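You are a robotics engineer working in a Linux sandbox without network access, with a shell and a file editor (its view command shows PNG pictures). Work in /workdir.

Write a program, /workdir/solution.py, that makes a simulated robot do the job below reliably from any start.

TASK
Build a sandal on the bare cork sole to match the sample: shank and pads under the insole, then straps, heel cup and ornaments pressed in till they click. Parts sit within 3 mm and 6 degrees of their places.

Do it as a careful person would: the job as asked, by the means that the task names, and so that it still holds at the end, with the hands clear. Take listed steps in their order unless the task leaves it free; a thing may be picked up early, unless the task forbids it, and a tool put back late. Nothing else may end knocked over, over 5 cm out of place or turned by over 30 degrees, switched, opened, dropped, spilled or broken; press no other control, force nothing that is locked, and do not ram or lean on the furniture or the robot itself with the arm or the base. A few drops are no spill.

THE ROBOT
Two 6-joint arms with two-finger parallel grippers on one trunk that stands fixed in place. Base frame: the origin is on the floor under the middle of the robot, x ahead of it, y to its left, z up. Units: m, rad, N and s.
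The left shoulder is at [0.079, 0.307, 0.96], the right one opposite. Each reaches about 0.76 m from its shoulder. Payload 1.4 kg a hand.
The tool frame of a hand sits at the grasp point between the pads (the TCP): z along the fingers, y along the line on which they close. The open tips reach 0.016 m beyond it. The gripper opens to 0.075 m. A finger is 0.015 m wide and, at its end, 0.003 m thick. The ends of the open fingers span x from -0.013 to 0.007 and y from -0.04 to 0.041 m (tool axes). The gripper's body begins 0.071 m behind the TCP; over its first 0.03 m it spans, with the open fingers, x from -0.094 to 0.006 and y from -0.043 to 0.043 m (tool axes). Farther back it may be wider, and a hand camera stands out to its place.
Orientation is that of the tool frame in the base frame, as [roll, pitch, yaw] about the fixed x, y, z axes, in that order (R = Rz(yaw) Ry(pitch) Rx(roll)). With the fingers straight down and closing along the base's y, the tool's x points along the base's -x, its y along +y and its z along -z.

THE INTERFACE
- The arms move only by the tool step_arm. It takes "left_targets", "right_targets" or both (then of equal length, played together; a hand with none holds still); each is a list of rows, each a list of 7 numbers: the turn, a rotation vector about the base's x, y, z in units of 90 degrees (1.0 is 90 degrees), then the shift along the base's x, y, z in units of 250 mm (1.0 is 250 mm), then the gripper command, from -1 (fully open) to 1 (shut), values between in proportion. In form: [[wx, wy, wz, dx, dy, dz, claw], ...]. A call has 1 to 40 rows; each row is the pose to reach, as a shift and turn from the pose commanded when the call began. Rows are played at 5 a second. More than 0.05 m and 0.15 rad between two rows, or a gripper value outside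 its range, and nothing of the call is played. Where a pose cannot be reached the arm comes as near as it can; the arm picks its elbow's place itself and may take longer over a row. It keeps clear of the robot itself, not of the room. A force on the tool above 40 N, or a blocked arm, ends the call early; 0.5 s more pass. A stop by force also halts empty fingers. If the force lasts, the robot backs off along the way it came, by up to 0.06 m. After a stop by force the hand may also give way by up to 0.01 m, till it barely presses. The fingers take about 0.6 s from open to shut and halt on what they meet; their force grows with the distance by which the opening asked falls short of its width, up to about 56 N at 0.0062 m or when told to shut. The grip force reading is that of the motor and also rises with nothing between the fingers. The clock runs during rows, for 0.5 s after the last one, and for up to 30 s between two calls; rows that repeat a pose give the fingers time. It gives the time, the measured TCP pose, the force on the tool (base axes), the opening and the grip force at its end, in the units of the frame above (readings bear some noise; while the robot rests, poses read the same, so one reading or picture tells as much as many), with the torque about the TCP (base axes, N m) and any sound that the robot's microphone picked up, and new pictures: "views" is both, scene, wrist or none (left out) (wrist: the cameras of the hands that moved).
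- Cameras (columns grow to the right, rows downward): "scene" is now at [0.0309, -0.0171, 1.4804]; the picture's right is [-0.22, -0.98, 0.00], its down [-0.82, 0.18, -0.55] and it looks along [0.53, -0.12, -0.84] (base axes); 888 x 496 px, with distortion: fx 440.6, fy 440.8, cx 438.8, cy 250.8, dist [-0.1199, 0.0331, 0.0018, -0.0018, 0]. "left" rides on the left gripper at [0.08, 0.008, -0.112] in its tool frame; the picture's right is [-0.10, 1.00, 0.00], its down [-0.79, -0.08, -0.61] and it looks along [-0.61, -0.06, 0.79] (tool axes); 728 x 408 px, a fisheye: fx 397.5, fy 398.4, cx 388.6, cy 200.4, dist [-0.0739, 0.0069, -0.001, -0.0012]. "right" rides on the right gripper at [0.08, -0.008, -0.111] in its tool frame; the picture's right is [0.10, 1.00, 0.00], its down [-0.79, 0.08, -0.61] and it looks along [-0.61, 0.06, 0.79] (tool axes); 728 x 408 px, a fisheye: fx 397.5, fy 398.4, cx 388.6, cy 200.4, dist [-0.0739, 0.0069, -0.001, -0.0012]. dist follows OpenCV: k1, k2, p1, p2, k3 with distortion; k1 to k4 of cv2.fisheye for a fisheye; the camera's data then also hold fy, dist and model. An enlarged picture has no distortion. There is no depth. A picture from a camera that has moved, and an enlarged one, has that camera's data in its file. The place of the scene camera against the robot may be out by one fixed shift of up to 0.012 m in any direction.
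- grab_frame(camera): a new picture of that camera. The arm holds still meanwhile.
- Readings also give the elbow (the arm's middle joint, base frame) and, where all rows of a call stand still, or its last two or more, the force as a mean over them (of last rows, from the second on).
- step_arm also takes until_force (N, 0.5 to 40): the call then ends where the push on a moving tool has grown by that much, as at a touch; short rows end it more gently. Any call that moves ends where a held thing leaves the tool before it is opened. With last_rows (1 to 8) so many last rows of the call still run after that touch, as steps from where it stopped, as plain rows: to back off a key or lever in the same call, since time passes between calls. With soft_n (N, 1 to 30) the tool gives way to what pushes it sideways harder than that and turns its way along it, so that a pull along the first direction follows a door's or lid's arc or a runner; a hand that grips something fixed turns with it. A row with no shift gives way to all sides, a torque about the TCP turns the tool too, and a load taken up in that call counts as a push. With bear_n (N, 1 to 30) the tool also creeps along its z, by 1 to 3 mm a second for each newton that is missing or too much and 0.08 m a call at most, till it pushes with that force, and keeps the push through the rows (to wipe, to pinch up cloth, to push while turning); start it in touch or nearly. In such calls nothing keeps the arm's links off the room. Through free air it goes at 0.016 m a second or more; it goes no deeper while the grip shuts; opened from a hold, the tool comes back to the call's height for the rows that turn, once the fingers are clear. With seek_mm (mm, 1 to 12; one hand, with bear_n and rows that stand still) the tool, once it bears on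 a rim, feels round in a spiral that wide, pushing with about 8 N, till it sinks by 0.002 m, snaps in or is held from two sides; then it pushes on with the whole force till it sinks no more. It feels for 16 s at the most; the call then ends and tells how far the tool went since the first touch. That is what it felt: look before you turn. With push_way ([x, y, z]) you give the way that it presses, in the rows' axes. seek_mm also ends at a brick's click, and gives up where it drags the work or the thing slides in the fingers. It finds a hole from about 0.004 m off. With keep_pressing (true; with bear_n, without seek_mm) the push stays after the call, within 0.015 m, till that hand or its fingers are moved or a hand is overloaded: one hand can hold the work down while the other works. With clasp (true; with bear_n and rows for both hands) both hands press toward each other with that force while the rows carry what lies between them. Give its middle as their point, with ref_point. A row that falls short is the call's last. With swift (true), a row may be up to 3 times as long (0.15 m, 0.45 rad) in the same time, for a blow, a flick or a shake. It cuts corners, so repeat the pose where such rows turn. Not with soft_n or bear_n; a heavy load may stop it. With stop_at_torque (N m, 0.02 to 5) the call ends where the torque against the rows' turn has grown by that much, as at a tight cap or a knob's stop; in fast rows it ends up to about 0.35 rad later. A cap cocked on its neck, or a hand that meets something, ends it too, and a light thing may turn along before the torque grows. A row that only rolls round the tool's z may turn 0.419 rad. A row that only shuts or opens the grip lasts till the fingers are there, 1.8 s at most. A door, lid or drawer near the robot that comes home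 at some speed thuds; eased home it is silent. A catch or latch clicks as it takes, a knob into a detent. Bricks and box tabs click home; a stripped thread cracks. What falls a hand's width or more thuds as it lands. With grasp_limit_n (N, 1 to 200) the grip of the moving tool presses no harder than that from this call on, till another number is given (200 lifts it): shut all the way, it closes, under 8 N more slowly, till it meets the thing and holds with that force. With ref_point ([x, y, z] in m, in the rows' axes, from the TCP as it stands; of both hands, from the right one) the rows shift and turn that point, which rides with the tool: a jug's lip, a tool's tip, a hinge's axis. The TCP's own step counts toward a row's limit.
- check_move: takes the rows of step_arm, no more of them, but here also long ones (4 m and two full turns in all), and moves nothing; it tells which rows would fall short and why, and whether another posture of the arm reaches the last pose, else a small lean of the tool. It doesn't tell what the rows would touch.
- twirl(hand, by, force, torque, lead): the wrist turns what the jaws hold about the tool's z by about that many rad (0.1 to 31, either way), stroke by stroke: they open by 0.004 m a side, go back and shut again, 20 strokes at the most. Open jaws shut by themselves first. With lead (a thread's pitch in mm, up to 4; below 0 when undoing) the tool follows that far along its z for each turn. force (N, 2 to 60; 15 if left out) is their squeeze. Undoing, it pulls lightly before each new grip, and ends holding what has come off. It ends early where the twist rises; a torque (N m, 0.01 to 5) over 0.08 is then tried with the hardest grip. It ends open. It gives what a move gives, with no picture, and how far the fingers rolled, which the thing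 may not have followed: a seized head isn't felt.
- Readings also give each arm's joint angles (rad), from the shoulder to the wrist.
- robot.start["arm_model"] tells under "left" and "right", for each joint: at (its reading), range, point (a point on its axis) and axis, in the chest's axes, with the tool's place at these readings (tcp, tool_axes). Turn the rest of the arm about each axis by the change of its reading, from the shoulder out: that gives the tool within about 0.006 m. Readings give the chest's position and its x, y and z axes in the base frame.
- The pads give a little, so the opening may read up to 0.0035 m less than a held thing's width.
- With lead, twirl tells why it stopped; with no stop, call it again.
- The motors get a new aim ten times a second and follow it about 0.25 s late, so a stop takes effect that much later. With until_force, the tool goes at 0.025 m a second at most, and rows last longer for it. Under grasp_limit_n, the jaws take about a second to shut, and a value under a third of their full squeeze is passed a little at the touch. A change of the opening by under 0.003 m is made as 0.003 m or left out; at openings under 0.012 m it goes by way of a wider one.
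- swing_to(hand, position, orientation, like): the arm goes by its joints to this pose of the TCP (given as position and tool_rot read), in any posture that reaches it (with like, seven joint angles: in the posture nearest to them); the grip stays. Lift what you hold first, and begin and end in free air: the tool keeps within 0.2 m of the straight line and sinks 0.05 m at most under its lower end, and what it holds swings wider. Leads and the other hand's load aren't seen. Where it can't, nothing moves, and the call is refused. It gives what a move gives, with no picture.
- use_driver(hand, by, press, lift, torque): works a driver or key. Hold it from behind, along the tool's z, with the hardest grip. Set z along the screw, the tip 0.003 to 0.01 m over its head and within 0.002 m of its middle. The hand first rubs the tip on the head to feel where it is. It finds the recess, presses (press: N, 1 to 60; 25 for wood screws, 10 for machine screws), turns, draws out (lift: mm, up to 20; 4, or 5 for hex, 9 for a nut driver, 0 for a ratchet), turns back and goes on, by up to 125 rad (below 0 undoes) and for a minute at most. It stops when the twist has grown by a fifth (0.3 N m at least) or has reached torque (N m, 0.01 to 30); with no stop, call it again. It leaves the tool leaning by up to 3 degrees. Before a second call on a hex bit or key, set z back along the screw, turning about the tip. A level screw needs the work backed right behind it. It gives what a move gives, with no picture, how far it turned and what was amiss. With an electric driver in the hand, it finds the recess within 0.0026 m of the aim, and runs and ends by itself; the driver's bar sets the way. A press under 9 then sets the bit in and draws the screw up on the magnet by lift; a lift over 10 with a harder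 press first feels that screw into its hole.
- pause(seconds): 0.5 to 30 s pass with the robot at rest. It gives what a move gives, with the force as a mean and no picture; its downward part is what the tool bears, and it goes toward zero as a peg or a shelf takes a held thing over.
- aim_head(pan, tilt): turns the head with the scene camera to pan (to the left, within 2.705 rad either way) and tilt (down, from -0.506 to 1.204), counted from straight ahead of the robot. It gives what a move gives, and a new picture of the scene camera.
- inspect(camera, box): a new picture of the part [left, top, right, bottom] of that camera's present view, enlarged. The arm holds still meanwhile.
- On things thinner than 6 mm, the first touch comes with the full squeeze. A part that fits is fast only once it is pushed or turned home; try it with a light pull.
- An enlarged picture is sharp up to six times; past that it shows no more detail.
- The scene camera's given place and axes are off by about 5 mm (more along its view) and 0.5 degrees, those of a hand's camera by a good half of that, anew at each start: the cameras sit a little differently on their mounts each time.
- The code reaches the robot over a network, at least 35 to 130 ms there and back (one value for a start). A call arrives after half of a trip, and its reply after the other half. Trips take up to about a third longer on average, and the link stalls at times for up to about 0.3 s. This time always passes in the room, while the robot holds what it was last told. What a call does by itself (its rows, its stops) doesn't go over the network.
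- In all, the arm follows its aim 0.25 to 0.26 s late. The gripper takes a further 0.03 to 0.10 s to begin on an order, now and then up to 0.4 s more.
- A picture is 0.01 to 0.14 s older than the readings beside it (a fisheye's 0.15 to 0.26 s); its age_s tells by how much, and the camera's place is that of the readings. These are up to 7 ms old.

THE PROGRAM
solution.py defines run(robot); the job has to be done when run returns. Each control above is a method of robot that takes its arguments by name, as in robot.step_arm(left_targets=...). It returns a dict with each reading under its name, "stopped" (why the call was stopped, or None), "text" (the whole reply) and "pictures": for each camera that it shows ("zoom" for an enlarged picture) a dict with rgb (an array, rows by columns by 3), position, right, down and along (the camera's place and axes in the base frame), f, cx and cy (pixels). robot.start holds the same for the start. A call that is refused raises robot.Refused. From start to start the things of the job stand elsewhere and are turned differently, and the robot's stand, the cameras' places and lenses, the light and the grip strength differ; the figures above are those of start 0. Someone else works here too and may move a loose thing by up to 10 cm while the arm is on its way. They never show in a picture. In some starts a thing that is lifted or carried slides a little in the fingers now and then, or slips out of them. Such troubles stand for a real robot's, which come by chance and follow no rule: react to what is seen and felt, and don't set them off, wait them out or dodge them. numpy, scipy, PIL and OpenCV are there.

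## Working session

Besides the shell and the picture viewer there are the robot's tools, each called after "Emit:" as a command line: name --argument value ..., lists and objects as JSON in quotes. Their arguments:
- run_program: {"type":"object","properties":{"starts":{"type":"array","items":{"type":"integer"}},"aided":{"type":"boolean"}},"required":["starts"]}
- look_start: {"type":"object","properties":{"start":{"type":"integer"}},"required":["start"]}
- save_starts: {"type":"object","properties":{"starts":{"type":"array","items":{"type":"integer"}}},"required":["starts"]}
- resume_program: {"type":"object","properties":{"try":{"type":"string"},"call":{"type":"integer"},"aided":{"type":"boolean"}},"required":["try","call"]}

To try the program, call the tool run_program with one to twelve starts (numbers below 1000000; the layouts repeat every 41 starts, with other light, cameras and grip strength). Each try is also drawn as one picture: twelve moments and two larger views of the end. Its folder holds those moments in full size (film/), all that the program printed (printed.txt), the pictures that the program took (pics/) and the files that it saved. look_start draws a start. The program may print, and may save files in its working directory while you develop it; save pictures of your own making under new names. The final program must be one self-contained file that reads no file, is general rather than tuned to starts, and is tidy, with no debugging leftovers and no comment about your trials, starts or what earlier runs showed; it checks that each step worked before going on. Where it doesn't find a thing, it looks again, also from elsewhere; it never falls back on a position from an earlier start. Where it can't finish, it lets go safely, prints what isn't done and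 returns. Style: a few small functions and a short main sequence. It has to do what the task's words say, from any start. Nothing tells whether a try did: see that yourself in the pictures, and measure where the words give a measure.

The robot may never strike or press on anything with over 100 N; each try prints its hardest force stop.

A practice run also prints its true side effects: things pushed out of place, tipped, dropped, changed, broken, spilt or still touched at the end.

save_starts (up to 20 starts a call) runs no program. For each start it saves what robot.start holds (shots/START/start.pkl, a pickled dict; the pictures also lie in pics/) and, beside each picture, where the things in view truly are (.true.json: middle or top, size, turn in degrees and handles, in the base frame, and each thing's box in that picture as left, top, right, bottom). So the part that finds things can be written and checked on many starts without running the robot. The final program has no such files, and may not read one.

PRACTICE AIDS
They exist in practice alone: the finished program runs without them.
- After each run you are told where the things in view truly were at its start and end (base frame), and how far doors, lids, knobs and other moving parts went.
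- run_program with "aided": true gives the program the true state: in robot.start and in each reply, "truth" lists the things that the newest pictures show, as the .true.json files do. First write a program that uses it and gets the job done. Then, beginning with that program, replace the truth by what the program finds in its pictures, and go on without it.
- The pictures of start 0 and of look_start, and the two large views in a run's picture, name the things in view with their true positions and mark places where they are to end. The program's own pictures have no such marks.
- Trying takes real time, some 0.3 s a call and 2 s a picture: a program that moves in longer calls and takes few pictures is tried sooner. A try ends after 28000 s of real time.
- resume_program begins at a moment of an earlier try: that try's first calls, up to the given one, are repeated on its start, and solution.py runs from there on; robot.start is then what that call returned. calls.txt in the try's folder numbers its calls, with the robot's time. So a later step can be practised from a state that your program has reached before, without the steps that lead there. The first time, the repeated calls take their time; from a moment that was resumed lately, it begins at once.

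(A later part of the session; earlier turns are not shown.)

```bash
cd /workdir && cat src/85_fit.py
```

```text
# ---------------------------------------------------------------- fitting the parts

DEPTHS = {**dict.fromkeys(SEATS, TAB), **{name: pocket[3] for name, pocket in POCKETS.items()}, "insole": TOP - FLOOR, **PINS}
SEARCH = [(0, 0), (0, 0), (1.3, 0), (-1.3, 0), (0, 0), (2.6, 0), (-2.6, 0), (0, 1.2), (0, -1.2), (0, 0), (3.9, 0), (-3.9, 0)]
RANGE_DOUBTS = {"insole": 0.0007, "shank": 0.002}
FORCES = (12, 19, 24, 28, 32, 35)
SHOULDER, WRIST_JOINTS = np.array([0, 1, 0, 0, 0, 0]), np.array([0, 0, 0, 1, 1, 1])


def look_at_seat(bench, hand, name):
    T = bench.poses["sole"] @ SEATS[name]
    around = np.array(list(itertools.product((-0.05, 0.05), (-0.05, 0.05), (0.005,))))
    return hand.look(np.r_[apply(T, np.r_[around, few(SOLIDS[name].points)]), hand.tool[None, :3, 3]])


def sight_seat(bench, hand, picture, name):
    """Measures the sole in a picture, unless the held part hides it, and gives the pose in which the part belongs."""
    T, solid, others = bench.poses["sole"], bench.solid("sole"), bench.in_view(hand, "sole")
    prior = belief(T, T @ SEATS[name], [0.004, 0.004, 0.002, 0.01, 0.01, 0.02])
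    fit = best_fit((Fit([(picture, others)], solid, T, prior, reaches(picture, T @ SEATS[name], first),
                        swung(picture, solid, T, reach, others[-2:]), 1500)
                    for reach, first in ((0.01, 4), (0.003, 8), (0.02, 4))), 0.8)
    trace("sole", hand, picture, solid, fit, T, others)
    if fit.quality > 0.45:
        bench.poses["sole"] = fit.T
    elif fit.seen > 60:
        bench.strayed.add("sole")
        raise Trouble("the sole is not where it was")
    if name not in CARRIERS:
        return bench.poses["sole"] @ SEATS[name]
    T, solid = bench.poses["sole"] @ SEATS[CARRIERS[name]], CLOSE_UP[CARRIERS[name]]
    others.append((sandal(tuple(part for part in bench.built if part != CARRIERS[name])), bench.poses["sole"]))
    fit = Fit([(picture, others)], solid, T, [0.0004] * 3 + [0.015, 0.005, 0.01], reaches(picture, T, 2))
    trace("carrier", hand, picture, solid, fit, T, others)
    return fit.T @ inv(SEATS[CARRIERS[name]]) @ SEATS[name]


def sight_held(bench, hand):
    """Measures the held part and its seat in one picture."""
    picture = look_at_seat(bench, hand, hand.held)
    check_hold(bench, hand, picture)
    return sight_seat(bench, hand, picture, hand.held)


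def span_of(name):
    return 0 if name in ROUND else 0.007 if name == "buckle" else 0.8 * SOLIDS[name].high[:2].max()


def miss_of(name, off):
    """The farthest sideways shift of a part's mating points, for this gap between two poses."""
    return np.hypot(*off[:2]) + span_of(name) * abs(off[5])


def mouth_of(hand, seat_pose):
    """The pose at which the held part, or else the fingertips, come down on the rim of its place."""
    below = max(0, -apply(inv(hand.hold), tips(hand.width))[:, 2].min())
    return raised(seat_pose, DEPTHS[hand.held] * MM + below)


def line_up(bench, hand, twin, aside):
    """Aims the held part with the wrist, so that the shoulder alone will lower it into its place.
    Gives the pose at the mouth of that, and the turn of the joints for each metre of rise."""
    name = hand.held
    for tries in range(12):
        mouth = shift(aside) @ mouth_of(hand, sight_held(bench, hand) @ twin)
        joints, T = hand.joints, hand.tool @ hand.hold
        J, off = hand.jacobian(joints, T[:3, 3]), gap(mouth, T)
        weights = np.array([1, 1, 1, 0.01, 0.01, span_of(name) + 0.005])
        step = np.linalg.lstsq(J * (SHOULDER + WRIST_JOINTS) * weights[:, None], off * weights, rcond=None)[0]
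        tilt, miss = np.hypot(*(off - J @ step)[3:5]), miss_of(name, off - J[:, 1] * off[2] / J[2, 1])
        trace("aim", off * [1e3, 1e3, 1e3, 57, 57, 57], f"miss {miss * 1e3:.1f} tilt {tilt * 57:.1f}")
        ready = -off[2] < 8 * MM and tilt * (span_of(name) + 0.03) < (1.2 + 0.15 * tries) * MM
        if ready and miss < (0.6 + 0.1 * tries) * MM:
            return mouth, SHOULDER / J[2, 1]
        if ready and -step[1] * J[2, 1] > 1.5 * MM and -off[2] > 1 * MM:
            hand.go(joints + step * WRIST_JOINTS)
        else:
            hand.go(hand.inverse(mouth @ inv(hand.hold))[0] + SHOULDER * 4.5 * MM / J[2, 1], pace=0.01)
    raise Trouble(f"the {name} cannot be lined up")


def set_in(bench, hand, twin):
    """Lowers the held part into the mouth of its place. While it lands beside that, tries along and across the line of sight."""
    name = hand.held
    bench.travel(hand, hand.inverse(raised(mouth_of(hand, bench.poses["sole"] @ SEATS[name] @ twin), 0.012) @ inv(hand.hold))[0])
    sight, higher = unit((hand.tool @ hand.hold - hand.tool @ hand.mount)[:3, 3] * [1, 1, 0]), 0
    for tries, (along, across) in enumerate(SEARCH):
        aside = (along * sight + across * np.cross(UP, sight)) * MM * (name not in INLAYS)
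        mouth, rise = line_up(bench, hand, twin, aside + higher * UP)
        level_with = hand.joints + rise * gap(mouth, hand.tool @ hand.hold)[2]
        hand.go(level_with - 3.5 * MM * rise, pace=0.002, free=False)
        if name not in INLAYS:
            trace("landed", gap(hand.tool @ hand.hold, mouth) * [1e3, 1e3, 1e3, 57, 57, 57])
            hand.push(raised(mouth, -0.002) @ inv(hand.hold), mouth[:3, 3], -5 * UP)
        mouth = mouth_of(hand, sight_seat(bench, hand, look_at_seat(bench, hand, name), name) @ twin)
        off = gap(mouth, hand.tool @ hand.hold)
        trace("down", -off * [1e3, 1e3, 1e3, 57, 57, 57])
        if off[2] > (3 if name in STUDS else min(1.6, 0.35 * DEPTHS[name])) * MM or name in INLAYS and miss_of(name, off) < (0.9 + 0.1 * tries) * MM:
            return mouth
        higher = np.clip(-off[2] - 0.5 * MM, 0, 4 * MM)
        hand.push(hand.tool, mouth[:3, 3], 0 * UP, 1)
        hand.go(level_with + (4.5 * MM + higher) * rise, pace=0.004)
    raise Trouble(f"the {name} does not go in")


def bear_down(hand, tool, point, forces):
    """Presses on a point, harder and harder until there is a click."""
    before = len(hand.rig.clicks)
    for force in forces:
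        hand.push(tool, point, -force * UP, 3)
        trace("pressed", force, gap(hand.tool, tool) * [1e3, 1e3, 1e3, 57, 57, 57], hand.reading("ft_force"), sum(hand.rig.clicks[before:]))
        if hand.rig.clicked(before):
            break
    hand.push(tool, point, -2 * UP, 3)


def tipped(name, T):
    """Poses of an inlay that has caught on one side of its hollow."""
    rise = DEPTHS[name] * MM / 2
    for way, by in itertools.product(T[:3, :3].T[0] @ turn(2, np.arange(8) * np.pi / 4), (0.002, 0.008)):
        slope = 3 * rise / np.ptp(apply(T, SOLIDS[name].points) @ way)
        yield nudged(T, np.r_[by * way + rise * UP, slope * np.cross(way, UP)])


def corky(picture, things):
    """Whether the top of the first of these things looks more like the cork of the second than like itself."""
    pixels = np.mgrid[:picture.size[0]:8, :picture.size[1]:8].reshape(2, -1).T
    depths, faces = zip(*(solid.hit(inv(picture.T) @ T, (pixels - picture.centre) / picture.f) for solid, T in things))
    tones, casts = picture.read(pixels[None], 1.5)[0], []
    for k, (solid, _) in enumerate(things[:2]):
        shown = (np.argmin(depths, 0) == k) & (faces[k] >= 0) & (solid.normal[faces[k], 2] > 0.9)
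        if shown.sum() < 10:
            return False
        casts.append(np.median((tones - TONES[solid.material[faces[k]]])[shown], 0))
    way = (TONES[CORK] - TONES[things[0][0].material[0]]) * [0, 1, 1]
    return (casts[0] - casts[1]) @ way > 0.7 * way @ way


def sight_part(bench, hand, name, guess, twin, favour):
    """Measures a part that was left in its place, with some favour for its being seated: gives its pose and its seat.
    Its range from the camera is in some doubt."""
    guess, picture = inv(bench.poses["sole"]) @ guess, look_at_seat(bench, hand, name)
    bench.poses[name] = bench.poses["sole"] @ SEATS[name]
    seat_pose, solid, others = sight_seat(bench, hand, picture, name) @ twin, SOLIDS[name], bench.in_view(hand, name)

    def fitted(T, spread):
        prior = belief(T, T, spread * np.r_[1, 1, 1, 1 / solid.high[[1, 0]], 1 / solid.radius])
        return Fit([(picture, others)], solid, T, prior, reaches(picture, T, 2.5))

    fit = fitted(seat_pose, 0.0005)
    if fit.quality < (0.95 if name == "shank" else 0.85):
        guesses = [seat_pose, bench.poses["sole"] @ guess, *(tipped(name, seat_pose) if name in INLAYS else ())]
        trace("home", fit.quality)
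        fit = max(fit, *(fitted(T, 0.002) for T in guesses), key=lambda f: f.quality + favour * (f is fit))
    trace("part " + name, hand, picture, solid, fit, seat_pose, others)
    things = [(solid, raised(fit.T, 0.001)), (bench.solid("sole"), bench.poses["sole"]), others[-1]]
    if doubtful(name, fit, 0.5) or name in POCKETS and corky(picture, things):
        raise Trouble(f"the {name} is not at its place")
    ray, doubt = unit(fit.T[:3, 3] - picture.T[:3, 3]), RANGE_DOUBTS.get(name, 0.005)
    bench.poses[name] = shift(ray * np.clip((seat_pose - fit.T)[:3, 3] @ ray, -doubt, doubt)) @ fit.T
    return bench.poses[name], seat_pose


def fingertip_at(bench, hand, name, point, edge):
    """The best pose of the closed hand for pressing down on a point, so many mm toward the lower edge of its end."""
    turns = [turn(2, yaw) @ turn(1, np.pi + lean) for yaw in np.radians(range(0, 360, 15)) for lean in np.radians(range(-45, 46, 5))]
    tools = np.array([pose(R, point - R @ [-edge * MM * np.clip(5 * R[2, 0], -1, 1), 0, 17.2 * MM]) for R in turns])
    costs = posture_costs(hand, bench.room(name), raised(tools, 0.012), 0) + 2 * np.abs(tools[:, 2, 0])
    costs += 0.5 * np.abs(hand.inverse(tools)[0] - hand.joints).max(1)
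    if np.isinf(costs.min()):
        raise Trouble("there is no room for a fingertip")
    return tools[costs.argmin()]


def press_home(bench, hand, name):
    """Presses on the top of a part with the closed fingertips."""
    point = top_of(name, bench.poses["sole"] @ SEATS[name])
    tool, hand.opening = shift(-point) @ fingertip_at(bench, hand, name, point, 4.5), 0
    bench.travel(hand, hand.inverse(shift(point + 0.014 * UP) @ tool)[0])
    point = top_of(name, sight_seat(bench, hand, look_at_seat(bench, hand, name), name))
    tool = shift(point) @ tool
    hand.reach(raised(tool, 0.006))
    trace("over", gap(hand.tool, tool) * 1e3, tool[2, :3])
    hand.reach(raised(tool, -0.002), free=False)
    bear_down(hand, tool, point, FORCES)
    hand.reach(raised(tool, 0.01), raised(tool, 0.025))


def stroke(bench, hand, name, T, seat_pose, hardest):
    """Presses on an inlay with the closed fingertips, where it lies farthest from its place, and draws it toward that."""
    high, off = SOLIDS[name].high, gap(seat_pose, T) * [1, 1, 1, 1, 1, name not in ROUND]
    spots = np.outer((0, -0.65, 0.65), high * (unit(T[2, :3] * [1, 1, 0]) if name in PADS else (0, 1, 0))) @ T[:3, :3].T
    ways = off[:3] + np.cross(off[3:], spots) + 0.01 * T[:3, 2] * [1, 1, 0]
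    best = np.argmax(np.linalg.norm(ways * [1, 1, name in PADS], axis=1) * (1.15, 1, 1))
    top, way = top_of(name, T) + spots[best], ways[best] * [1, 1, 0] * (2.5 if name == "shank" else 1)
    back, tool = hand.joints, fingertip_at(bench, hand, name, top, 7.7)
    hand.grip(0)
    hand.reach(raised(tool, 0.02), raised(tool, 0.006))
    hand.reach(raised(tool, -0.003), free=False)
    hand.push(hand.tool, top, -7 * UP)
    start = hand.tool
    for drag in np.arange(1, hardest + 0.1, 0.5):
        hand.push(shift(way) @ start, top, drag * unit(way) - 7 * UP, 1)
        trace("stroke", round(drag, 1), best, way * 1e3, (hand.tool - start)[:3, 3] * 1e3, hand.reading("ft_force"))
        if (hand.tool - start)[:3, 3] @ unit(way) > np.linalg.norm(way) + (1.5 + 0.6 * drag) * MM:
            break
    hand.push(hand.tool, top, -9 * UP)
    hand.push(hand.tool, top, 0 * UP, 1)
    hand.go(hand.inverse(raised(hand.tool, 0.012))[0], back, pace=0.02)


def coax(bench, hand, name, T, twin, slack=0.0):
    """Strokes an inlay that was left at T until it lies down in its hollow."""
    for tries in range(9):
        if tries:
            stroke(bench, hand, name, T, seat_pose, min(4.5 + tries, 9))
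        T, seat_pose = sight_part(bench, hand, name, T, twin, 0.03 if name == "shank" else 0.08 + 0.03 * tries * (name in ROUND))
        trace("unseated", unseated(name, T, seat_pose) * 1e3)
        if unseated(name, T, seat_pose) < (1.8 + 0.1 * tries * (name != "shank")) * MM + slack:
            return
    raise Trouble(f"the {name} does not sit right")


def press_held(hand, mouth):
    """Presses a strap or the heel cup home with the grip that holds it. A cup that jams is let settle and gripped anew."""
    name, before, cup = hand.held, len(hand.rig.clicks), hand.held == "heel cup"
    tool, middle = raised(mouth, -DEPTHS[name] * MM) @ inv(hand.hold), mouth @ seat(0, CUP_MIDDLE * cup, 0)
    for tries in range(3 if cup else 1):
        if tries:
            hand.grip(hand.grasp.opening)
            hand.reach(raised(tool, 0.003))
        hand.grip(0, grasp_limit_n=45 if cup else 30)
        bear_down(hand, tool, middle[:3, 3], FORCES[:5])
        if hand.rig.clicked(before):
            break


def fit_in(bench, hand, twin):
    """Puts the held part into its place, and sees that it sits there and, unless it is an inlay, has clicked."""
    name, before = hand.held, len(bench.rig.clicks)
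    mouth = set_in(bench, hand, twin)
    if name in INLAYS:
        return coax(bench, hand, name, let_go(hand), twin)
    if name in UPPERS and not bench.rig.clicked(before):
        press_held(hand, mouth)
    T = bench.poses[name] = let_go(hand)
    for tries in range(0 if name == "heel cup" else 4):
        if not bench.rig.clicked(before):
            T, seat_pose = sight_part(bench, hand, name, T, twin, 0.08 + 0.03 * tries * (name in ROUND))
            trace("unseated", unseated(name, T, seat_pose) * 1e3)
            if unseated(name, T, seat_pose) > 0.008:
                break
            press_home(bench, hand, name)
    if not bench.rig.clicked(before):
        raise Trouble(f"the {name} does not sit right")


def install(bench, name):
    """Takes a part to its place, by way of the table if it has to be turned or handed over."""
    plan = Plan(bench.hands, name, bench.poses[name], bench.poses["sole"] @ SEATS[name], bench.room(name))
    for _ in range(5):
        hand = pick(bench, name, plan)
        goal, seated = plan.goal(hand, hand.grasp, inv(hand.hold))
        if seated:
            return fit_in(bench, hand, inv(plan.seats[0]) @ goal)
        put_down(bench, hand, goal)
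    raise Trouble(f"the {name} cannot be brought to its place")
```

```bash
cd /workdir && cat src/40_find.py; sed -n 1,219p src/10_geom.py | grep -n "class Solid" 
```

```text
# ---------------------------------------------------------------- finding things on the table

TABLE_Z, TABLE_SIZE = 0.74, np.array([0.42, 1.2])
TILTS = {**dict.fromkeys(PADS, (0, 90)), **dict.fromkeys(ARCHES, (90, 0, 180)), "heel cup": (90, 0, -148),
         "small stud": (0, 43, 90, 140, 180), "large stud": (0, 32, 90, 180), "buckle": (0, 90, 180)}
SUPPORTS = {"shank": ("block", 0.012), "insole": ("rest", 0.014), "buckle": ("stand", 0.018)}
STUDS = ("small stud", "large stud")
ROUND = ("heel pad", *STUDS)
SEARCH_ORDER = (("sole",), ("sample",), ("insole", "buckle", "shank", *PADS), ("stand",), ("sign",),
                ("heel cup", *ARCHES), ("large stud", "small stud"))
REVERSIBLE = ("shank", "forefoot pad", "buckle", *ARCHES)
PROPS = [np.eye(3), *turn(0, [-0.45, 0.45]), *turn(1, [-0.45, 0.45])]


def lying(name, tilt, x=0.0, y=0.0, yaw=0.0, level=0.0, prop=PROPS[0]):
    """Pose of a thing that rests, tilted by so many degrees and perhaps propped up, with its middle over (x, y)."""
    solid, R = SOLIDS[name], prop @ turn(0, np.radians(tilt))
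    base = np.r_[(R @ solid.middle)[:2], (solid.points @ R[2]).min()]
    return pose(turn(2, yaw), [x, y, TABLE_Z + level]) @ pose(R, -base)


def middle_of(name, T):
    return apply(T, SOLIDS[name].middle[None])[..., 0, :]


def turned(name, T, R):
    """The pose of a thing after a turn about its middle."""
    return shift(middle_of(name, T)) @ pose(R) @ shift(-middle_of(name, T)) @ T


def top_of(name, T):
    """The middle of a part's upper face."""
    points = SOLIDS[name].skin[0]
    return (T @ shift(0, 0, points[np.hypot(*points.T[:2]) < 0.003, 2].max()))[:3, 3]


def lowest(name, T):
    """Height of a thing's lowest point over the table."""
    return apply(T, SOLIDS[name].points)[:, 2].min() - TABLE_Z


def tilt_of(T):
    return np.degrees(np.arccos(np.clip(T[2, 2], -1, 1)))


def settled(name, T):
    """The resting pose that is nearest to T."""
    x, y, _ = middle_of(name, T)
    tilt = -tilt_of(T) if name == "heel cup" and T[2, 1] < 0 else tilt_of(T)
    tilt = min(TILTS.get(name, (0,)), key=lambda t: abs(t - tilt))
    yaw = np.arctan2(T[0, 2], -T[1, 2]) if 0 < tilt < 180 else np.arctan2(T[1, 0], T[0, 0])
    return lying(name, tilt, x, y, yaw, min(levels_of(name), key=lambda level: abs(level - lowest(name, T))))


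def afloat(name, T):
    """The pose T, raised if it seems to be sunk into the table."""
    return raised(T, max(0, -lowest(name, T)))


def perched(name, T):
    """Whether a part lies on or against another thing."""
    rest = settled(name, T)
    heights = np.sort(apply(np.array([afloat(name, T), rest]), SOLIDS[name].points)[..., 2])
    return name in SEATS and (np.abs(heights[0] - heights[1]).max() > 0.007 or abs(tilt_of(T) - tilt_of(rest)) > 12)


def unseated(name, T, seat_pose):
    """The farthest that a point of the part lies from its place; a round part may be turned."""
    off = gap(T, seat_pose) * [1, 1, 1, 1, 1, name not in ROUND]
    return np.linalg.norm(off[:3] + np.cross(off[3:], SOLIDS[name].points @ T[:3, :3].T), axis=1).max()


def twins_of(name):
    """Turns that leave a part looking the same."""
    count = 24 if name in ROUND else 2 if name in REVERSIBLE else 1
    return pose(turn(2, np.arange(count) * 2 * np.pi / count))


def levels_of(name):
    return (SUPPORTS[name][1], 0.0) if name in SUPPORTS else (0.0,)


def yaws_of(name, tilt, step):
    if name == "sign" or name in ROUND and tilt % 180 == 0:
        return np.zeros(1)
    return np.arange(0, np.pi if name in REVERSIBLE and tilt % 180 == 0 else 2 * np.pi, np.radians(step))


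def top_view(shots, size=0.0006):
    """One picture, looking straight down, from several that were taken from the same place."""
    first = Picture(shots[0])
    eye, R = first.T[:3, 3], np.array([[0, -1, 0], [-1, 0, 0], [0, 0, -1.0]])
    f, centre = (eye[2] - TABLE_Z) / size, (np.array([0.9, 0.92]) - eye[1::-1]) / size
    rgb = np.zeros((int(0.82 / size), int(1.7 / size), 3), np.uint8)
    back = np.linalg.inv([[f, 0, centre[0] - 0.5], [0, f, centre[1] - 0.5], [0, 0, 1]])
    for p in map(Picture, shots):
        warp = np.array([[p.f, 0, p.centre[0]], [0, p.f, p.centre[1]], [0, 0, 1]]) @ p.T[:3, :3].T @ R @ back
        cv2.warpPerspective(p.rgb, warp, rgb.shape[1::-1], rgb, cv2.INTER_LINEAR | cv2.WARP_INVERSE_MAP,
                            cv2.BORDER_TRANSPARENT)
    return Picture({"rgb": rgb, "f": f, "cx": centre[0], "cy": centre[1]}, pose(R, eye))


def ground(picture, pixels, height=TABLE_Z):
    """Where the rays of these pixels come down to that height."""
    rays = np.concatenate([(pixels - picture.centre) / picture.f, np.ones(pixels.shape[:-1] + (1,))], -1)
    rays = rays @ picture.T[:3, :3].T
    return picture.T[:3, 3] + rays * (height - picture.T[2, 3]) / np.minimum(rays[..., 2:], -1e-3)


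def find_table(view):
    """Near right and far left corner of the table's top."""
    step = 0.004
    grid = np.stack(np.meshgrid(np.arange(0.1, 0.92, step), np.arange(-0.9, 1.0, step), [TABLE_Z], indexing="ij"), -1)[:, :, 0]
    tones = view.read(view.pixels(grid), 1.5)
    central = (np.abs(grid[..., 0] - 0.48) < 0.1) & (np.abs(grid[..., 1]) < 0.4)
    off = np.linalg.norm((tones - np.median(tones[central], axis=0)) * [0.2, 1, 1], axis=-1)
    deep, wide = np.rint(TABLE_SIZE / step).astype(int)
    weights = np.repeat([-4, 0, 1, 4], [8, 3, deep - 8, 8])[:, None] * np.ones(wide)
    sums = cv2.matchTemplate(np.exp(-(off / 0.06) ** 2).astype(np.float32), weights.astype(np.float32), cv2.TM_CCORR)
    row, column = np.unravel_index(sums.argmax(), sums.shape)
    light = np.median(tones[:, column:column + wide, 0], axis=1)
    near_far = np.clip(row + 11 + deep + np.arange(-4, 12), 0, len(light) - 1)
    shadow = near_far[(light - ndimage.median_filter(light, 7))[near_far].argmin()]
    corner = np.array([grid[shadow, 0, 0] - step - TABLE_SIZE[0], grid[0, column, 1]])
    return np.array([corner, corner + TABLE_SIZE])


class Finder:
    """Finds resting things in one picture by their colours, and checks them by their edges."""

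    def __init__(self, picture, table, known=()):
        self.picture, self.others, self.close = picture, [], bool(known)
        self.shrink = max(1, round(0.0012 * picture.f / (picture.T[2, 3] - TABLE_Z)))
        tones = picture.tones(0.8)[::self.shrink, ::self.shrink]
        spots = ground(picture, np.indices(tones.shape[1::-1]).T * self.shrink)[..., :2]
        self.on_table = ((spots > table[0] - 0.01) & (spots < table[1])).all(-1)
        self.inland = self.on_table & (spots > table[0] + 0.025).all(-1)
        self.open = ((spots > table[0] - 0.03) & (spots < table[1] + [0.07, 0.02])).all(-1)
        self.shown, self.level = np.full(self.open.shape, TABLE, np.uint8), np.zeros(self.open.shape)
        for solid, T in known:
            self.explain(solid, T)
        self.tones, self.unlike = tones - np.median(tones[self.on_table & self.open], axis=0), {}
        if self.close:
            near = {m: ndimage.binary_dilation(self.shown == m, iterations=3) for m in np.unique(self.shown)}
            expected = np.any([where & ((self.match(m) > 0.55) | (m == FINGER)) for m, where in near.items()], 0)
            self.open |= ndimage.binary_dilation(self.shown != TABLE, iterations=2) & ~expected

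    def match(self, material):
        """How much each pixel is like this material: 1 if alike, 0 if no more so than the table."""
        if material not in self.unlike:
            weights = np.array([0.6 if material in (BLACK, CARD) else 0.25, 1, 1], np.float32)
            apart = np.linalg.norm(TONES[material] * weights) if material not in (TABLE, MIRROR) else np.float32(1e-6)
            self.unlike[material] = np.linalg.norm((self.tones - TONES[material]) * weights, axis=-1) / apart
        return np.clip(1.3 * (1 - self.unlike[material]), 0, 1)

    def pattern(self, solid, T, cells=26):
        """Pixels of a grid over the solid and the material that each shows, and pixels all round it."""
        pixels = self.picture.pixels(apply(T, solid.points))
        pitch = np.ptp(pixels, axis=0).prod() ** 0.5 / cells
        grid = np.stack(np.meshgrid(*map(np.arange, pixels.min(0) - 3 * pitch, pixels.max(0) + 3 * pitch, [pitch] * 2)), -1)
        rays = (grid.reshape(-1, 2) - self.picture.centre) / self.picture.f
        face = solid.hit(inv(self.picture.T) @ T, rays)[1].reshape(grid.shape[:2])
        ring = ndimage.binary_dilation(face >= 0, iterations=3) & ~ndimage.binary_dilation(face >= 0)
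        return grid[face >= 0] / self.shrink, solid.material[face[face >= 0]], grid[ring] / self.shrink

    def poses_at(self, name, peak):
        """Poses in which a thing may lie at this place in the picture."""
        level = self.level[tuple(slice(max(0, i - 6), i + 7) for i in peak)].max() * self.close
        tilts = TILTS.get(name, (0,))[:None if self.close else 1 + (name in UPPERS)]
        floors = [level] if level else levels_of(name)[:1 + self.close]
        props = PROPS if level and name in SEATS and name not in STUDS else PROPS[:1]
        for tilt, floor, prop in itertools.product(tilts, floors, props):
            x, y, _ = ground(self.picture, peak[::-1] * self.shrink, middle_of(name, lying(name, tilt, level=floor, prop=prop))[2])
            yield from (lying(name, tilt, x, y, yaw, floor, prop) for yaw in yaws_of(name, tilt, 12))

    def guesses(self, name, solid):
        """Likely poses of a thing, by colour alone, each with its score."""
        centre = ground(self.picture, np.argwhere(self.on_table).mean(0)[::-1] * self.shrink)
        shares = np.bincount(self.pattern(solid, lying(name, 0, *centre[:2]))[1])
        radius = solid.radius * self.picture.f / (self.picture.T[2, 3] - TABLE_Z) / self.shrink
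        maps = {m: cv2.GaussianBlur(self.match(m) * self.open, (0, 0), radius / 25) for m in np.unique(solid.material)}
        own = np.max([maps[m] for m in np.flatnonzero(shares > 0.15 * shares.sum())], axis=0)
        heat = cv2.GaussianBlur(own * (self.inland if name == "shank" else self.on_table), (0, 0), radius / 2.5)
        peaks = np.argwhere((heat == ndimage.maximum_filter(heat, int(radius) + 1)) & (heat > 0.03))
        steps = np.linspace(-0.6, 0.6, 17) * radius
        shifts = np.stack(np.meshgrid(steps, steps), -1).reshape(-1, 1, 2)
        for peak in sorted(peaks, key=lambda p: -heat[tuple(p)])[:3 if self.close else 5]:
            for T in self.poses_at(name, peak):
                inside, materials, ring = self.pattern(solid, T)
                score = sum(sample(maps[m], inside[materials == m] + shifts).sum(1) for m in np.unique(materials))
                score = (score - 0.7 * sample(own, ring + shifts).sum(1)) / len(inside)
                middle = middle_of(name, T)
                spot = ground(self.picture, (peak[::-1] + shifts[score.argmax(), 0]) * self.shrink, middle[2])
                yield score.max(), shift(spot - middle) @ T

    def check(self, name, solid, guess, askew=False):
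        height, lean = (0.01, 0.2) if askew or perched(name, guess) else (0.002, 0.01)
        prior = belief(guess, shift(middle_of(name, guess)), [0.01, 0.01, height, lean, lean, 0.2])
        reaches = (12, 8) * (1 + askew) + (5, 5 if self.close and name in STUDS else 3)
        return Fit([(self.picture, self.others)], solid, guess, prior, reaches, count=250)

    def find(self, name, solid):
        """A score from 0 to 1 and the best pose for a thing. A part that fits poorly may have rolled or be leaning."""
        ranked = sorted(self.guesses(name, solid), key=lambda guess: -guess[0])
        tilts, best = [round(tilt_of(T)) for _, T in ranked], (0, None)
        guesses = [guess for i, guess in enumerate(ranked) if i < (12 if self.close else 5) or tilts.index(tilts[i]) == i]
        for askew in (False, True):
            if not askew or best[0] < 0.6 and (name == "heel cup" or self.close and name in SEATS):
                fits = [(min(1, score / 0.5), self.check(name, solid, T, askew)) for score, T in guesses if score > 0.2 + 0.2 * askew]
                best = max([best] + [(share * fit.quality * (fit.seen > 60) - 0.1 * askew, fit.T) for share, fit in fits],
                           key=lambda found: found[0])
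        return best

    def search(self, solids, last):
        """Poses of those things that the picture shows: first those that are where they were, then the large and plain."""
        fits = {name: self.check(name, solid, last[name]) for name, solid in solids.items() if name in last}
        poses = {name: fit.T for name, fit in fits.items() if fit.quality > 0.65 and fit.seen > 60}
        for name, T in poses.items():
            self.explain(solids[name], T)
        for group in SEARCH_ORDER:
            found = {name: self.find(name, solids[name]) for name in group if name in solids and name not in poses}
            while found and max(score for score, _ in found.values()) > (0.58 if self.close else 0.4):
                name = max(found, key=lambda n: found[n][0])
                poses[name] = found.pop(name)[1]
                self.explain(solids[name], poses[name])
                for other, (_, T) in found.items():
                    if T is not None and np.linalg.norm(middle_of(other, T) - middle_of(name, poses[name])) < 0.05:
                        found[other] = self.find(other, solids[other])
            for name in set(found) & set(last) - set(SEATS):
                self.explain(solids[name], last[name])
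        return poses

    def explain(self, solid, T):
        """Leaves the pixels of a thing that was found out of further searches, and notes what they should show."""
        self.others.append((solid, T))
        points, materials = apply(T, solid.skin[0]), solid.skin[1]
        order = np.argsort(-points @ self.picture.T[:3, 2])
        order = order[self.picture.shows(points[order], self.shrink)]
        where = tuple(np.rint(self.picture.pixels(points[order]) / self.shrink).astype(int).T[::-1])
        self.shown[where], self.level[where] = materials[order], (points[order, 2] - TABLE_Z) * (materials[order] != FINGER)
        self.open &= cv2.dilate(self.shown, np.ones((4, 4), np.uint8)) == TABLE
158:class Solid:
```

```bash
cd /workdir && sed -n 150,219p src/10_geom.py; grep -n "def fingers" -A22 src/20_models.py; cat src/30_vision.py | sed -n 60,188p
```

```text
    return unit(np.roll(loop, -1, 0) - np.roll(loop, 1, 0))[:, ::-1] * [1, -1]


def normals_of(line):
    d = unit(np.gradient(line[:, :2], axis=0))
    return np.c_[d[:, 1], -d[:, 0]]


class Solid:
    """Flat faces with their colours, and the edges where they meet."""

    def __init__(self, faces):
        self.faces = faces
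        self.material = np.array([m for m, _ in faces])
        self.normal = unit(np.array([area_vector(loops[0]) for _, loops in faces]))
        self.anchor = np.array([loops[0].mean(0) for _, loops in faces]) * MM
        loops = [(f, loop) for f, (_, ls) in enumerate(faces) for loop in ls]
        ends = np.concatenate([np.stack([loop, np.roll(loop, -1, 0)], 1) for _, loop in loops])
        owner = np.concatenate([np.full(len(loop), f) for f, loop in loops])
        ids = np.unique(ends.reshape(-1, 3).round(4) + 0.0, axis=0, return_inverse=True)[1].reshape(-1, 2)
        _, self.first, edge = np.unique(np.sort(ids, 1), axis=0, return_index=True, return_inverse=True)
        self.ends = ends[self.first] * MM
        self.sides = np.stack([owner[self.first]] * 2, 1)
        self.sides[edge.ravel(), 1] = owner
        self.rims = sparse.csr_matrix((np.ones(len(owner), np.float32), (owner, edge.ravel())))
        a, b = self.sides.T
        self.sharp = (a == b) | (self.material[a] != self.material[b]) | ((self.normal[a] * self.normal[b]).sum(1) < 0.8)
        self.points = np.unique(self.ends.reshape(-1, 3), axis=0)
        self.low, self.high = self.points.min(0), self.points.max(0)
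        self.middle = (self.low + self.high) / 2
        self.radius = np.linalg.norm(self.points - self.middle, axis=1).max()

    def skin(self):
        """Points on the surface, about a millimetre apart, and their materials."""
        points, materials = [], []
        for (material, loops), n in zip(self.faces, self.normal):
            u = unit(loops[0][1] - loops[0][0])
            axes = np.stack([u, np.cross(n, u)])
            plane = [(loop - loops[0][0]) @ axes.T for loop in loops]
            low, size = plane[0].min(0), np.ptp(plane[0], axis=0) + 1e-6
            cells = np.ceil(size).astype(int)
            mask = cv2.fillPoly(np.zeros(cells[::-1] + 1, np.uint8),
                                [np.rint((p - low) / size * cells).astype(np.int32) for p in plane], 1)
            points.append((np.argwhere(mask)[:, ::-1] * size / cells + low) @ axes + loops[0][0])
            materials.append(np.full(len(points[-1]), material))
        points = np.concatenate(points)
        keep = np.unique(np.rint(points / 0.9).astype(int) @ [1, 1000, 1000000], return_index=True)[1]
        return points[keep] * MM, np.concatenate(materials)[keep]

    def hit(self, T, rays):
        """Depth and face met by each ray (x, y at depth 1) of a camera in whose frame this lies at T."""
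        depth, face = np.full(len(rays), np.inf), np.full(len(rays), -1)
        ends = apply(T, self.ends)
        if ends[..., 2].max() < 0.02:
            return depth, face
        ends = (ends[..., :2] / np.maximum(ends[..., 2:], 0.005)).astype(np.float32)
        near = np.flatnonzero(((rays >= ends.min((0, 1))) & (rays <= ends.max((0, 1)))).all(1))
        (x0, y0), (x1, y1) = ends.transpose(1, 2, 0)[..., None]
        x, y = rays[near].T.astype(np.float32)
        crossed = ((y0 > y) != (y1 > y)) & (((x1 - x0) * (y - y0) > (y1 - y0) * (x - x0)) == (y1 > y0))
        normal = self.normal @ T[:3, :3].T
        offset = (normal * apply(T, self.anchor)).sum(1)
        front = np.flatnonzero(offset < 0)
        f, r = np.nonzero((self.rims[front] @ crossed.astype(np.float32)).astype(np.int8) & 1)
        f, r = front[f], near[r]
        z = np.abs(offset[f] / ((normal[f, :2] * rays[r]).sum(1) + normal[f, 2] + 1e-12))
        order = np.argsort(-z)
        depth[r[order]], face[r[order]] = z[order], f[order]
        return depth, face
192:def fingers(opening):
193-    """Both fingers and the gripper's body in the tool frame, at this opening in mm."""
194-    faces = prism(oblong(100, 86, -44), -90, -63, FINGER)
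195-    for side in (-1, 1):
196-        faces += loft([[(x, side * (opening / 2 + y), z)
197-                        for x, y in ((front, inner), (front, outer), (back, min(outer, inner + 3)), (back, inner))]
198-                       for z, front, back, inner, outer in FINGER_RINGS], FINGER)
199-    return Solid(faces)
    """Points on the visible edges of a solid, with the change of tone to be expected across each."""

    def __init__(self, picture, solid, T, others=(), count=400):
        view = inv(picture.T)
        local = view @ T
        front = ((inv(local)[:3, 3] - solid.anchor) * solid.normal).sum(1) > 0
        a, b = front[solid.sides.T]
        edges = np.flatnonzero((a != b) | (a & solid.sharp))
        ends = picture.pixels(apply(T, solid.ends[edges]))
        along = ends[:, 1] - ends[:, 0]
        shown = ((ends.max(1) > 0) & (ends.min(1) < picture.size)).all(1)
        run = np.r_[0, np.cumsum(np.minimum(np.linalg.norm(along, axis=1), 1000) * shown + 1e-9)]
        at = (np.arange(count) + (0.5 + 0.618 * np.arange(count)) % 1) / count * run[-1]
        k = np.maximum(np.searchsorted(run, at) - 1, 0)
        edge, part = edges[k], (at - run[k]) / (run[k + 1] - run[k])
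        points = solid.ends[edge, 0] + part[:, None] * (solid.ends[edge, 1] - solid.ends[edge, 0])
        depth, pixels = apply(local, points)[:, 2], picture.pixels(apply(T, points))
        normal = unit(along[k])[:, ::-1] * [1, -1]
        rays = (np.r_[pixels - 0.05 * normal, pixels + 0.05 * normal] - picture.centre) / picture.f
        z, face = solid.hit(local, rays)
        own = face >= 0
        material = np.where(own, solid.material[face], TABLE)
        for other, place in others:
            z2, face2 = other.hit(view @ place, rays)
            nearer = z2 < z
            z[nearer], material[nearer], own[nearer] = z2[nearer], other.material[face2[nearer]], False
        z, own, material, face = (v.reshape(2, -1) for v in (z, own, material, face))
        on = own & ((np.abs(z - depth) < 0.6 * MM) | (face[..., None] == solid.sides[edge]).any(-1))
        smooth = on.all(0) & (material[0] == material[1]) & (solid.normal[face].prod(0).sum(1) > 0.8)
        keep = on.any(0) & (on | (z > depth - 0.6 * MM)).all(0) & ~smooth & picture.shows(apply(T, points), 3) & (depth > 0.02)
        self.edge, self.part, self.points, self.normal = edge[keep], part[keep], points[keep], normal[keep]
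        self.pixels, self.material, self.on = pixels[keep], material[:, keep], on[:, keep]
        self.change = TONES[self.material[1]] - TONES[self.material[0]]
        self.plain = np.linalg.norm(self.change, axis=1) < 0.05
        self.change[self.plain] = [0.1, 0, 0]
        self.spacing = run[-1] / count

    def strength(self, step):
        """How well steps of tone, one set for each point, agree with those expected: 0 to 1."""
        shape = (-1,) + (1,) * (step.ndim - 2)
        size = np.linalg.norm(self.change, axis=1).reshape(shape)
        seen = np.einsum("n...k,nk->n...", step, unit(self.change).astype(np.float32))
        seen = np.where(self.plain.reshape(shape), np.abs(step[..., 0]), seen)
        return np.maximum(seen, 0) / (np.abs(seen) + 0.25 * size + 0.03)

    def measure(self, picture, reach):
        """Offset of the best edge within reach (pixels) along each point's normal, and its strength."""
        blur = 0.8 if reach < 10 else 1.5
        stride = max(0.5, reach / 16)
        s = np.arange(-reach, reach + 0.01, stride)
        line = self.pixels[:, None] + s[:, None] * self.normal[:, None]
        n, t = self.normal[:, None], self.normal[:, None, ::-1] * [1, -1]
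        step = sum(picture.read(line + 1.3 * blur * n + k * t, blur) - picture.read(line - 1.3 * blur * n + k * t, blur)
                   for k in (-1.5, 0, 1.5)) / 3
        power = self.strength(step)
        peak = (power[:, 1:-1] >= power[:, :-2]) & (power[:, 1:-1] > power[:, 2:])
        best = np.argmax(peak * power[:, 1:-1] * (1 - 0.35 * (s[1:-1] / reach) ** 2), axis=1)
        rows = np.arange(len(best))
        a, b, c = (power[rows, best + i] for i in range(3))
        offset = s[best + 1] + stride * np.clip(0.5 * (a - c) / np.minimum(a - 2 * b + c, -1e-6), -1, 1)
        return offset, b * peak[rows, best]


def slopes(picture, outline, T):
    """Pixels by which each outline point moves along its normal for a nudge of the pose T."""
    world = apply(T, outline.points)
    local = (world - picture.T[:3, 3]) @ picture.T[:3, :3]
    n = outline.normal
    g = np.c_[n, -(n * local[:, :2]).sum(1) / local[:, 2]] * (picture.f / local[:, 2:]) @ picture.T[:3, :3].T
    return np.c_[g, np.cross(world - T[:3, 3], g)]


def slide(picture, outline, reach):
    """The shift in the picture, up to reach pixels, at which the outline fits best, and how well."""
    stride = max(1.5, reach / 20)
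    s = np.arange(-reach, reach + 0.01, stride)
    grid = np.stack(np.meshgrid(s, s), -1).reshape(-1, 2)
    blur = round(0.7 * stride * 2) / 2
    at, n = outline.pixels[:, None] + grid, 1.5 * blur * outline.normal[:, None]
    power = outline.strength(picture.read(at + n, blur) - picture.read(at - n, blur))
    weight = np.where(outline.plain, 0.3, 1.0)
    score = weight @ power / weight.sum() * (1 - 0.1 * (grid ** 2).sum(1) / reach ** 2)
    return grid[score.argmax()], score.max()


def swung(picture, solid, T, reach, others=()):
    """The pose T, swung about the camera by up to reach metres to where the solid's outline fits best."""
    outline = Outline(picture, solid, T, others, 250)
    if len(outline.points) < 15:
        return T
    eye, middle = picture.T[:3, 3], apply(T, outline.points).mean(0)
    step = picture.T[:3, :2] @ slide(picture, outline, reach * picture.scale(middle))[0] / picture.scale(middle)
    R = Rotation.align_vectors([middle + step - eye], [middle - eye])[0].as_matrix()
    return pose(R, eye - R @ eye) @ T


def belief(T, pivot, spread):
    """Information on the pose T, from spreads of its shift and turn along and about the axes of a pivot."""
    back, arm = pivot[:3, :3].T, pivot[:3, 3] - T[:3, 3]
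    A = np.block([[back, back @ np.cross(np.eye(3), arm).T], [0 * back, back]]) / np.array(spread)[:, None]
    return A.T @ A


class Fit:
    """The pose of a solid that best explains the edges in some pictures, given a guess and its spread."""

    def __init__(self, views, solid, guess, spread, reaches=(16, 8, 4, 3), start=None, count=500):
        self.T = guess if start is None else start
        prior = np.diag(1 / np.square(spread)) if np.ndim(spread) == 1 else spread
        self.quality, self.info, self.seen = 0.0, prior, 0
        for reach in reaches:
            outlines = [(p, Outline(p, solid, self.T, others, count)) for p, others in views]
            outlines = [(p, o) for p, o in outlines if len(o.points)]
            if sum(len(o.points) for _, o in outlines) < 15:
                self.quality = 0.0
                return
            J = np.concatenate([slopes(p, o, self.T) for p, o in outlines])
            offset, power = np.concatenate([o.measure(p, reach) for p, o in outlines], axis=1)
            plain = np.concatenate([o.plain for _, o in outlines])
            density = np.concatenate([np.full(len(o.points), min(1, o.spacing / 12)) for _, o in outlines])
            trust = np.clip(power / 0.6, 0, 1) ** 2 * np.where(plain, 0.3, 1) * density
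            d, pull = np.zeros(6), gap(guess, self.T)
            for scale in reach * np.geomspace(0.6, 0.2, 6):
                w = trust / (1 + ((offset - J @ d) / scale) ** 2) ** 2 / (0.7 * scale) ** 2
                self.info = J.T @ (w[:, None] * J) + prior
                d = np.linalg.solve(self.info, J.T @ (w * offset) + prior @ pull)
            self.T = nudged(self.T, d)
            good = (np.abs(offset - J @ d) < reach / 2) & (power > 0.3)
            self.quality, self.seen = np.average(good, weights=np.where(plain, 0.1, 1)), len(good)
```

```bash
cd /workdir && sed -n 95,150p src/10_geom.py; sed -n 180,199p src/20_models.py; cat ed.py; cat t.sh; grep -n "TROUBLE" runs/078_start84/trace.txt | head
```

```text
def loft(rings, material, caps=True):
    """Faces of the solid that runs through these rings of points (mm)."""
    rings = np.asarray(rings, float)
    sides = np.stack([rings[:-1], np.roll(rings[:-1], -1, 1), np.roll(rings[1:], -1, 1), rings[1:]], 2)
    loops = list(sides.reshape(-1, 4, 3)) + [rings[0][::-1], rings[-1]]
    way = 1 if sum(area_vector(loop) @ loop.mean(0) for loop in loops) > 0 else -1
    return [(material, [loop[::way]]) for loop in (loops if caps else loops[:-2])]


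def level(outline, z):
    return np.c_[outline, np.full(len(outline), z)]


def prism(outline, low, high, material, caps=True):
    return loft([level(outline, low), level(outline, high)], material, caps)


def pit(outline, low, high, material):
    """Walls of a hollow."""
    return [(material, [loop[::-1]]) for _, (loop,) in prism(outline, low, high, material, caps=False)]


def flat(outline, z, material, holes=()):
    loop = level(outline, z)
    return [(material, [loop[::1 if area_vector(loop)[2] > 0 else -1]] + [level(h, z) for h in holes])]


def oblong(w, h, x=0, y=0, r=0, steps=4):
    corners = np.array([[1, 1], [-1, 1], [-1, -1], [1, -1]]) * [w / 2 - r, h / 2 - r] + [x, y]
    if not r:
        return corners
    a = (np.arange(4)[:, None] + np.linspace(0, 1, steps + 1)) * np.pi / 2
    return (corners[:, None] + r * np.stack([np.cos(a), np.sin(a)], -1)).reshape(-1, 2)


def circle(r, x=0, y=0, n=24):
    a = np.arange(n) * 2 * np.pi / n
    return np.c_[x + r * np.cos(a), y + r * np.sin(a)]


def lathe(profile, material, n=24, x=0):
    return loft([level(circle(r, x, 0, n), z) for r, z in profile], material)


def curve(points, count):
    """A smooth line through the points."""
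    run = np.r_[0, np.cumsum(np.linalg.norm(np.diff(points, axis=0), axis=1))]
    return CubicSpline(run, points)(np.interp(np.linspace(0, len(run) - 1, count), np.arange(len(run)), run))


def moved(faces, T):
    return [(m, [loop @ T[:3, :3].T + T[:3, 3] / MM for loop in loops]) for m, loops in faces]


def loop_normals(loop):
    return unit(np.roll(loop, -1, 0) - np.roll(loop, 1, 0))[:, ::-1] * [1, -1]
            **{name: Solid(moved(FACES[name], 0.994 * np.eye(4))) for name in ("small stud", "large stud")}}

FINGER_RINGS = [(16, 4.2, -3.8, 0.1, 1.8), (15.5, 6, -5.4, 0.1, 2.7), (2, 6, -17.7, 0.1, 5.2), (-11.4, 6.1, -29.9, 0.9, 7.6),
                (-24.3, 6.2, -41, 1.6, 12.9), (-47.6, 6.3, -63, 3, 22.6), (-62, 6.4, -90, 3.6, 25)]


def tips(opening):
    """Corners of the pads' ends in the tool frame; they reach a little beyond what shows of the fingers."""
    return np.array([(x, y * (opening / 2 + 3), 17.2) for x in (-7.7, 7.7) for y in (-1, 1)]) * MM


@functools.lru_cache(maxsize=40)
def fingers(opening):
    """Both fingers and the gripper's body in the tool frame, at this opening in mm."""
    faces = prism(oblong(100, 86, -44), -90, -63, FINGER)
    for side in (-1, 1):
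        faces += loft([[(x, side * (opening / 2 + y), z)
                        for x, y in ((front, inner), (front, outer), (back, min(outer, inner + 3)), (back, inner))]
                       for z, front, back, inner, outer in FINGER_RINGS], FINGER)
    return Solid(faces)
def sub(f,a,b,n=1):
    import glob
    f=glob.glob(f'/workdir/src/{f}*')[0]
    s=open(f).read(); assert a in s,(f,a); open(f,'w').write(s.replace(a,b) if n==0 else s.replace(a,b,n))
def between(f,a,b,new):
    import glob
    f=glob.glob(f'/workdir/src/{f}*')[0]
    s=open(f).read(); i=s.index(a); j=s.index(b,i+1) if b else len(s); open(f,'w').write(s[:i]+new+s[j:])
#!/bin/bash
# t.sh RUNDIR a b [exclude-regex]: trace lines of calls a..b
sed -E 's/ +/ /g; s/\[ /[/g; s/\. / /g; s/\.\]/]/g; s/-0 /0 /g' /workdir/runs/$1/trace.txt | awk -F'[][]' -v a=$2 -v b=$3 '$2>=a && $2<=b' | grep -v -E "^\[[0-9]+\] (${4:-ZZZ})" | cut -c1-135
579:[593] TROUBLE the large stud does not go in
```

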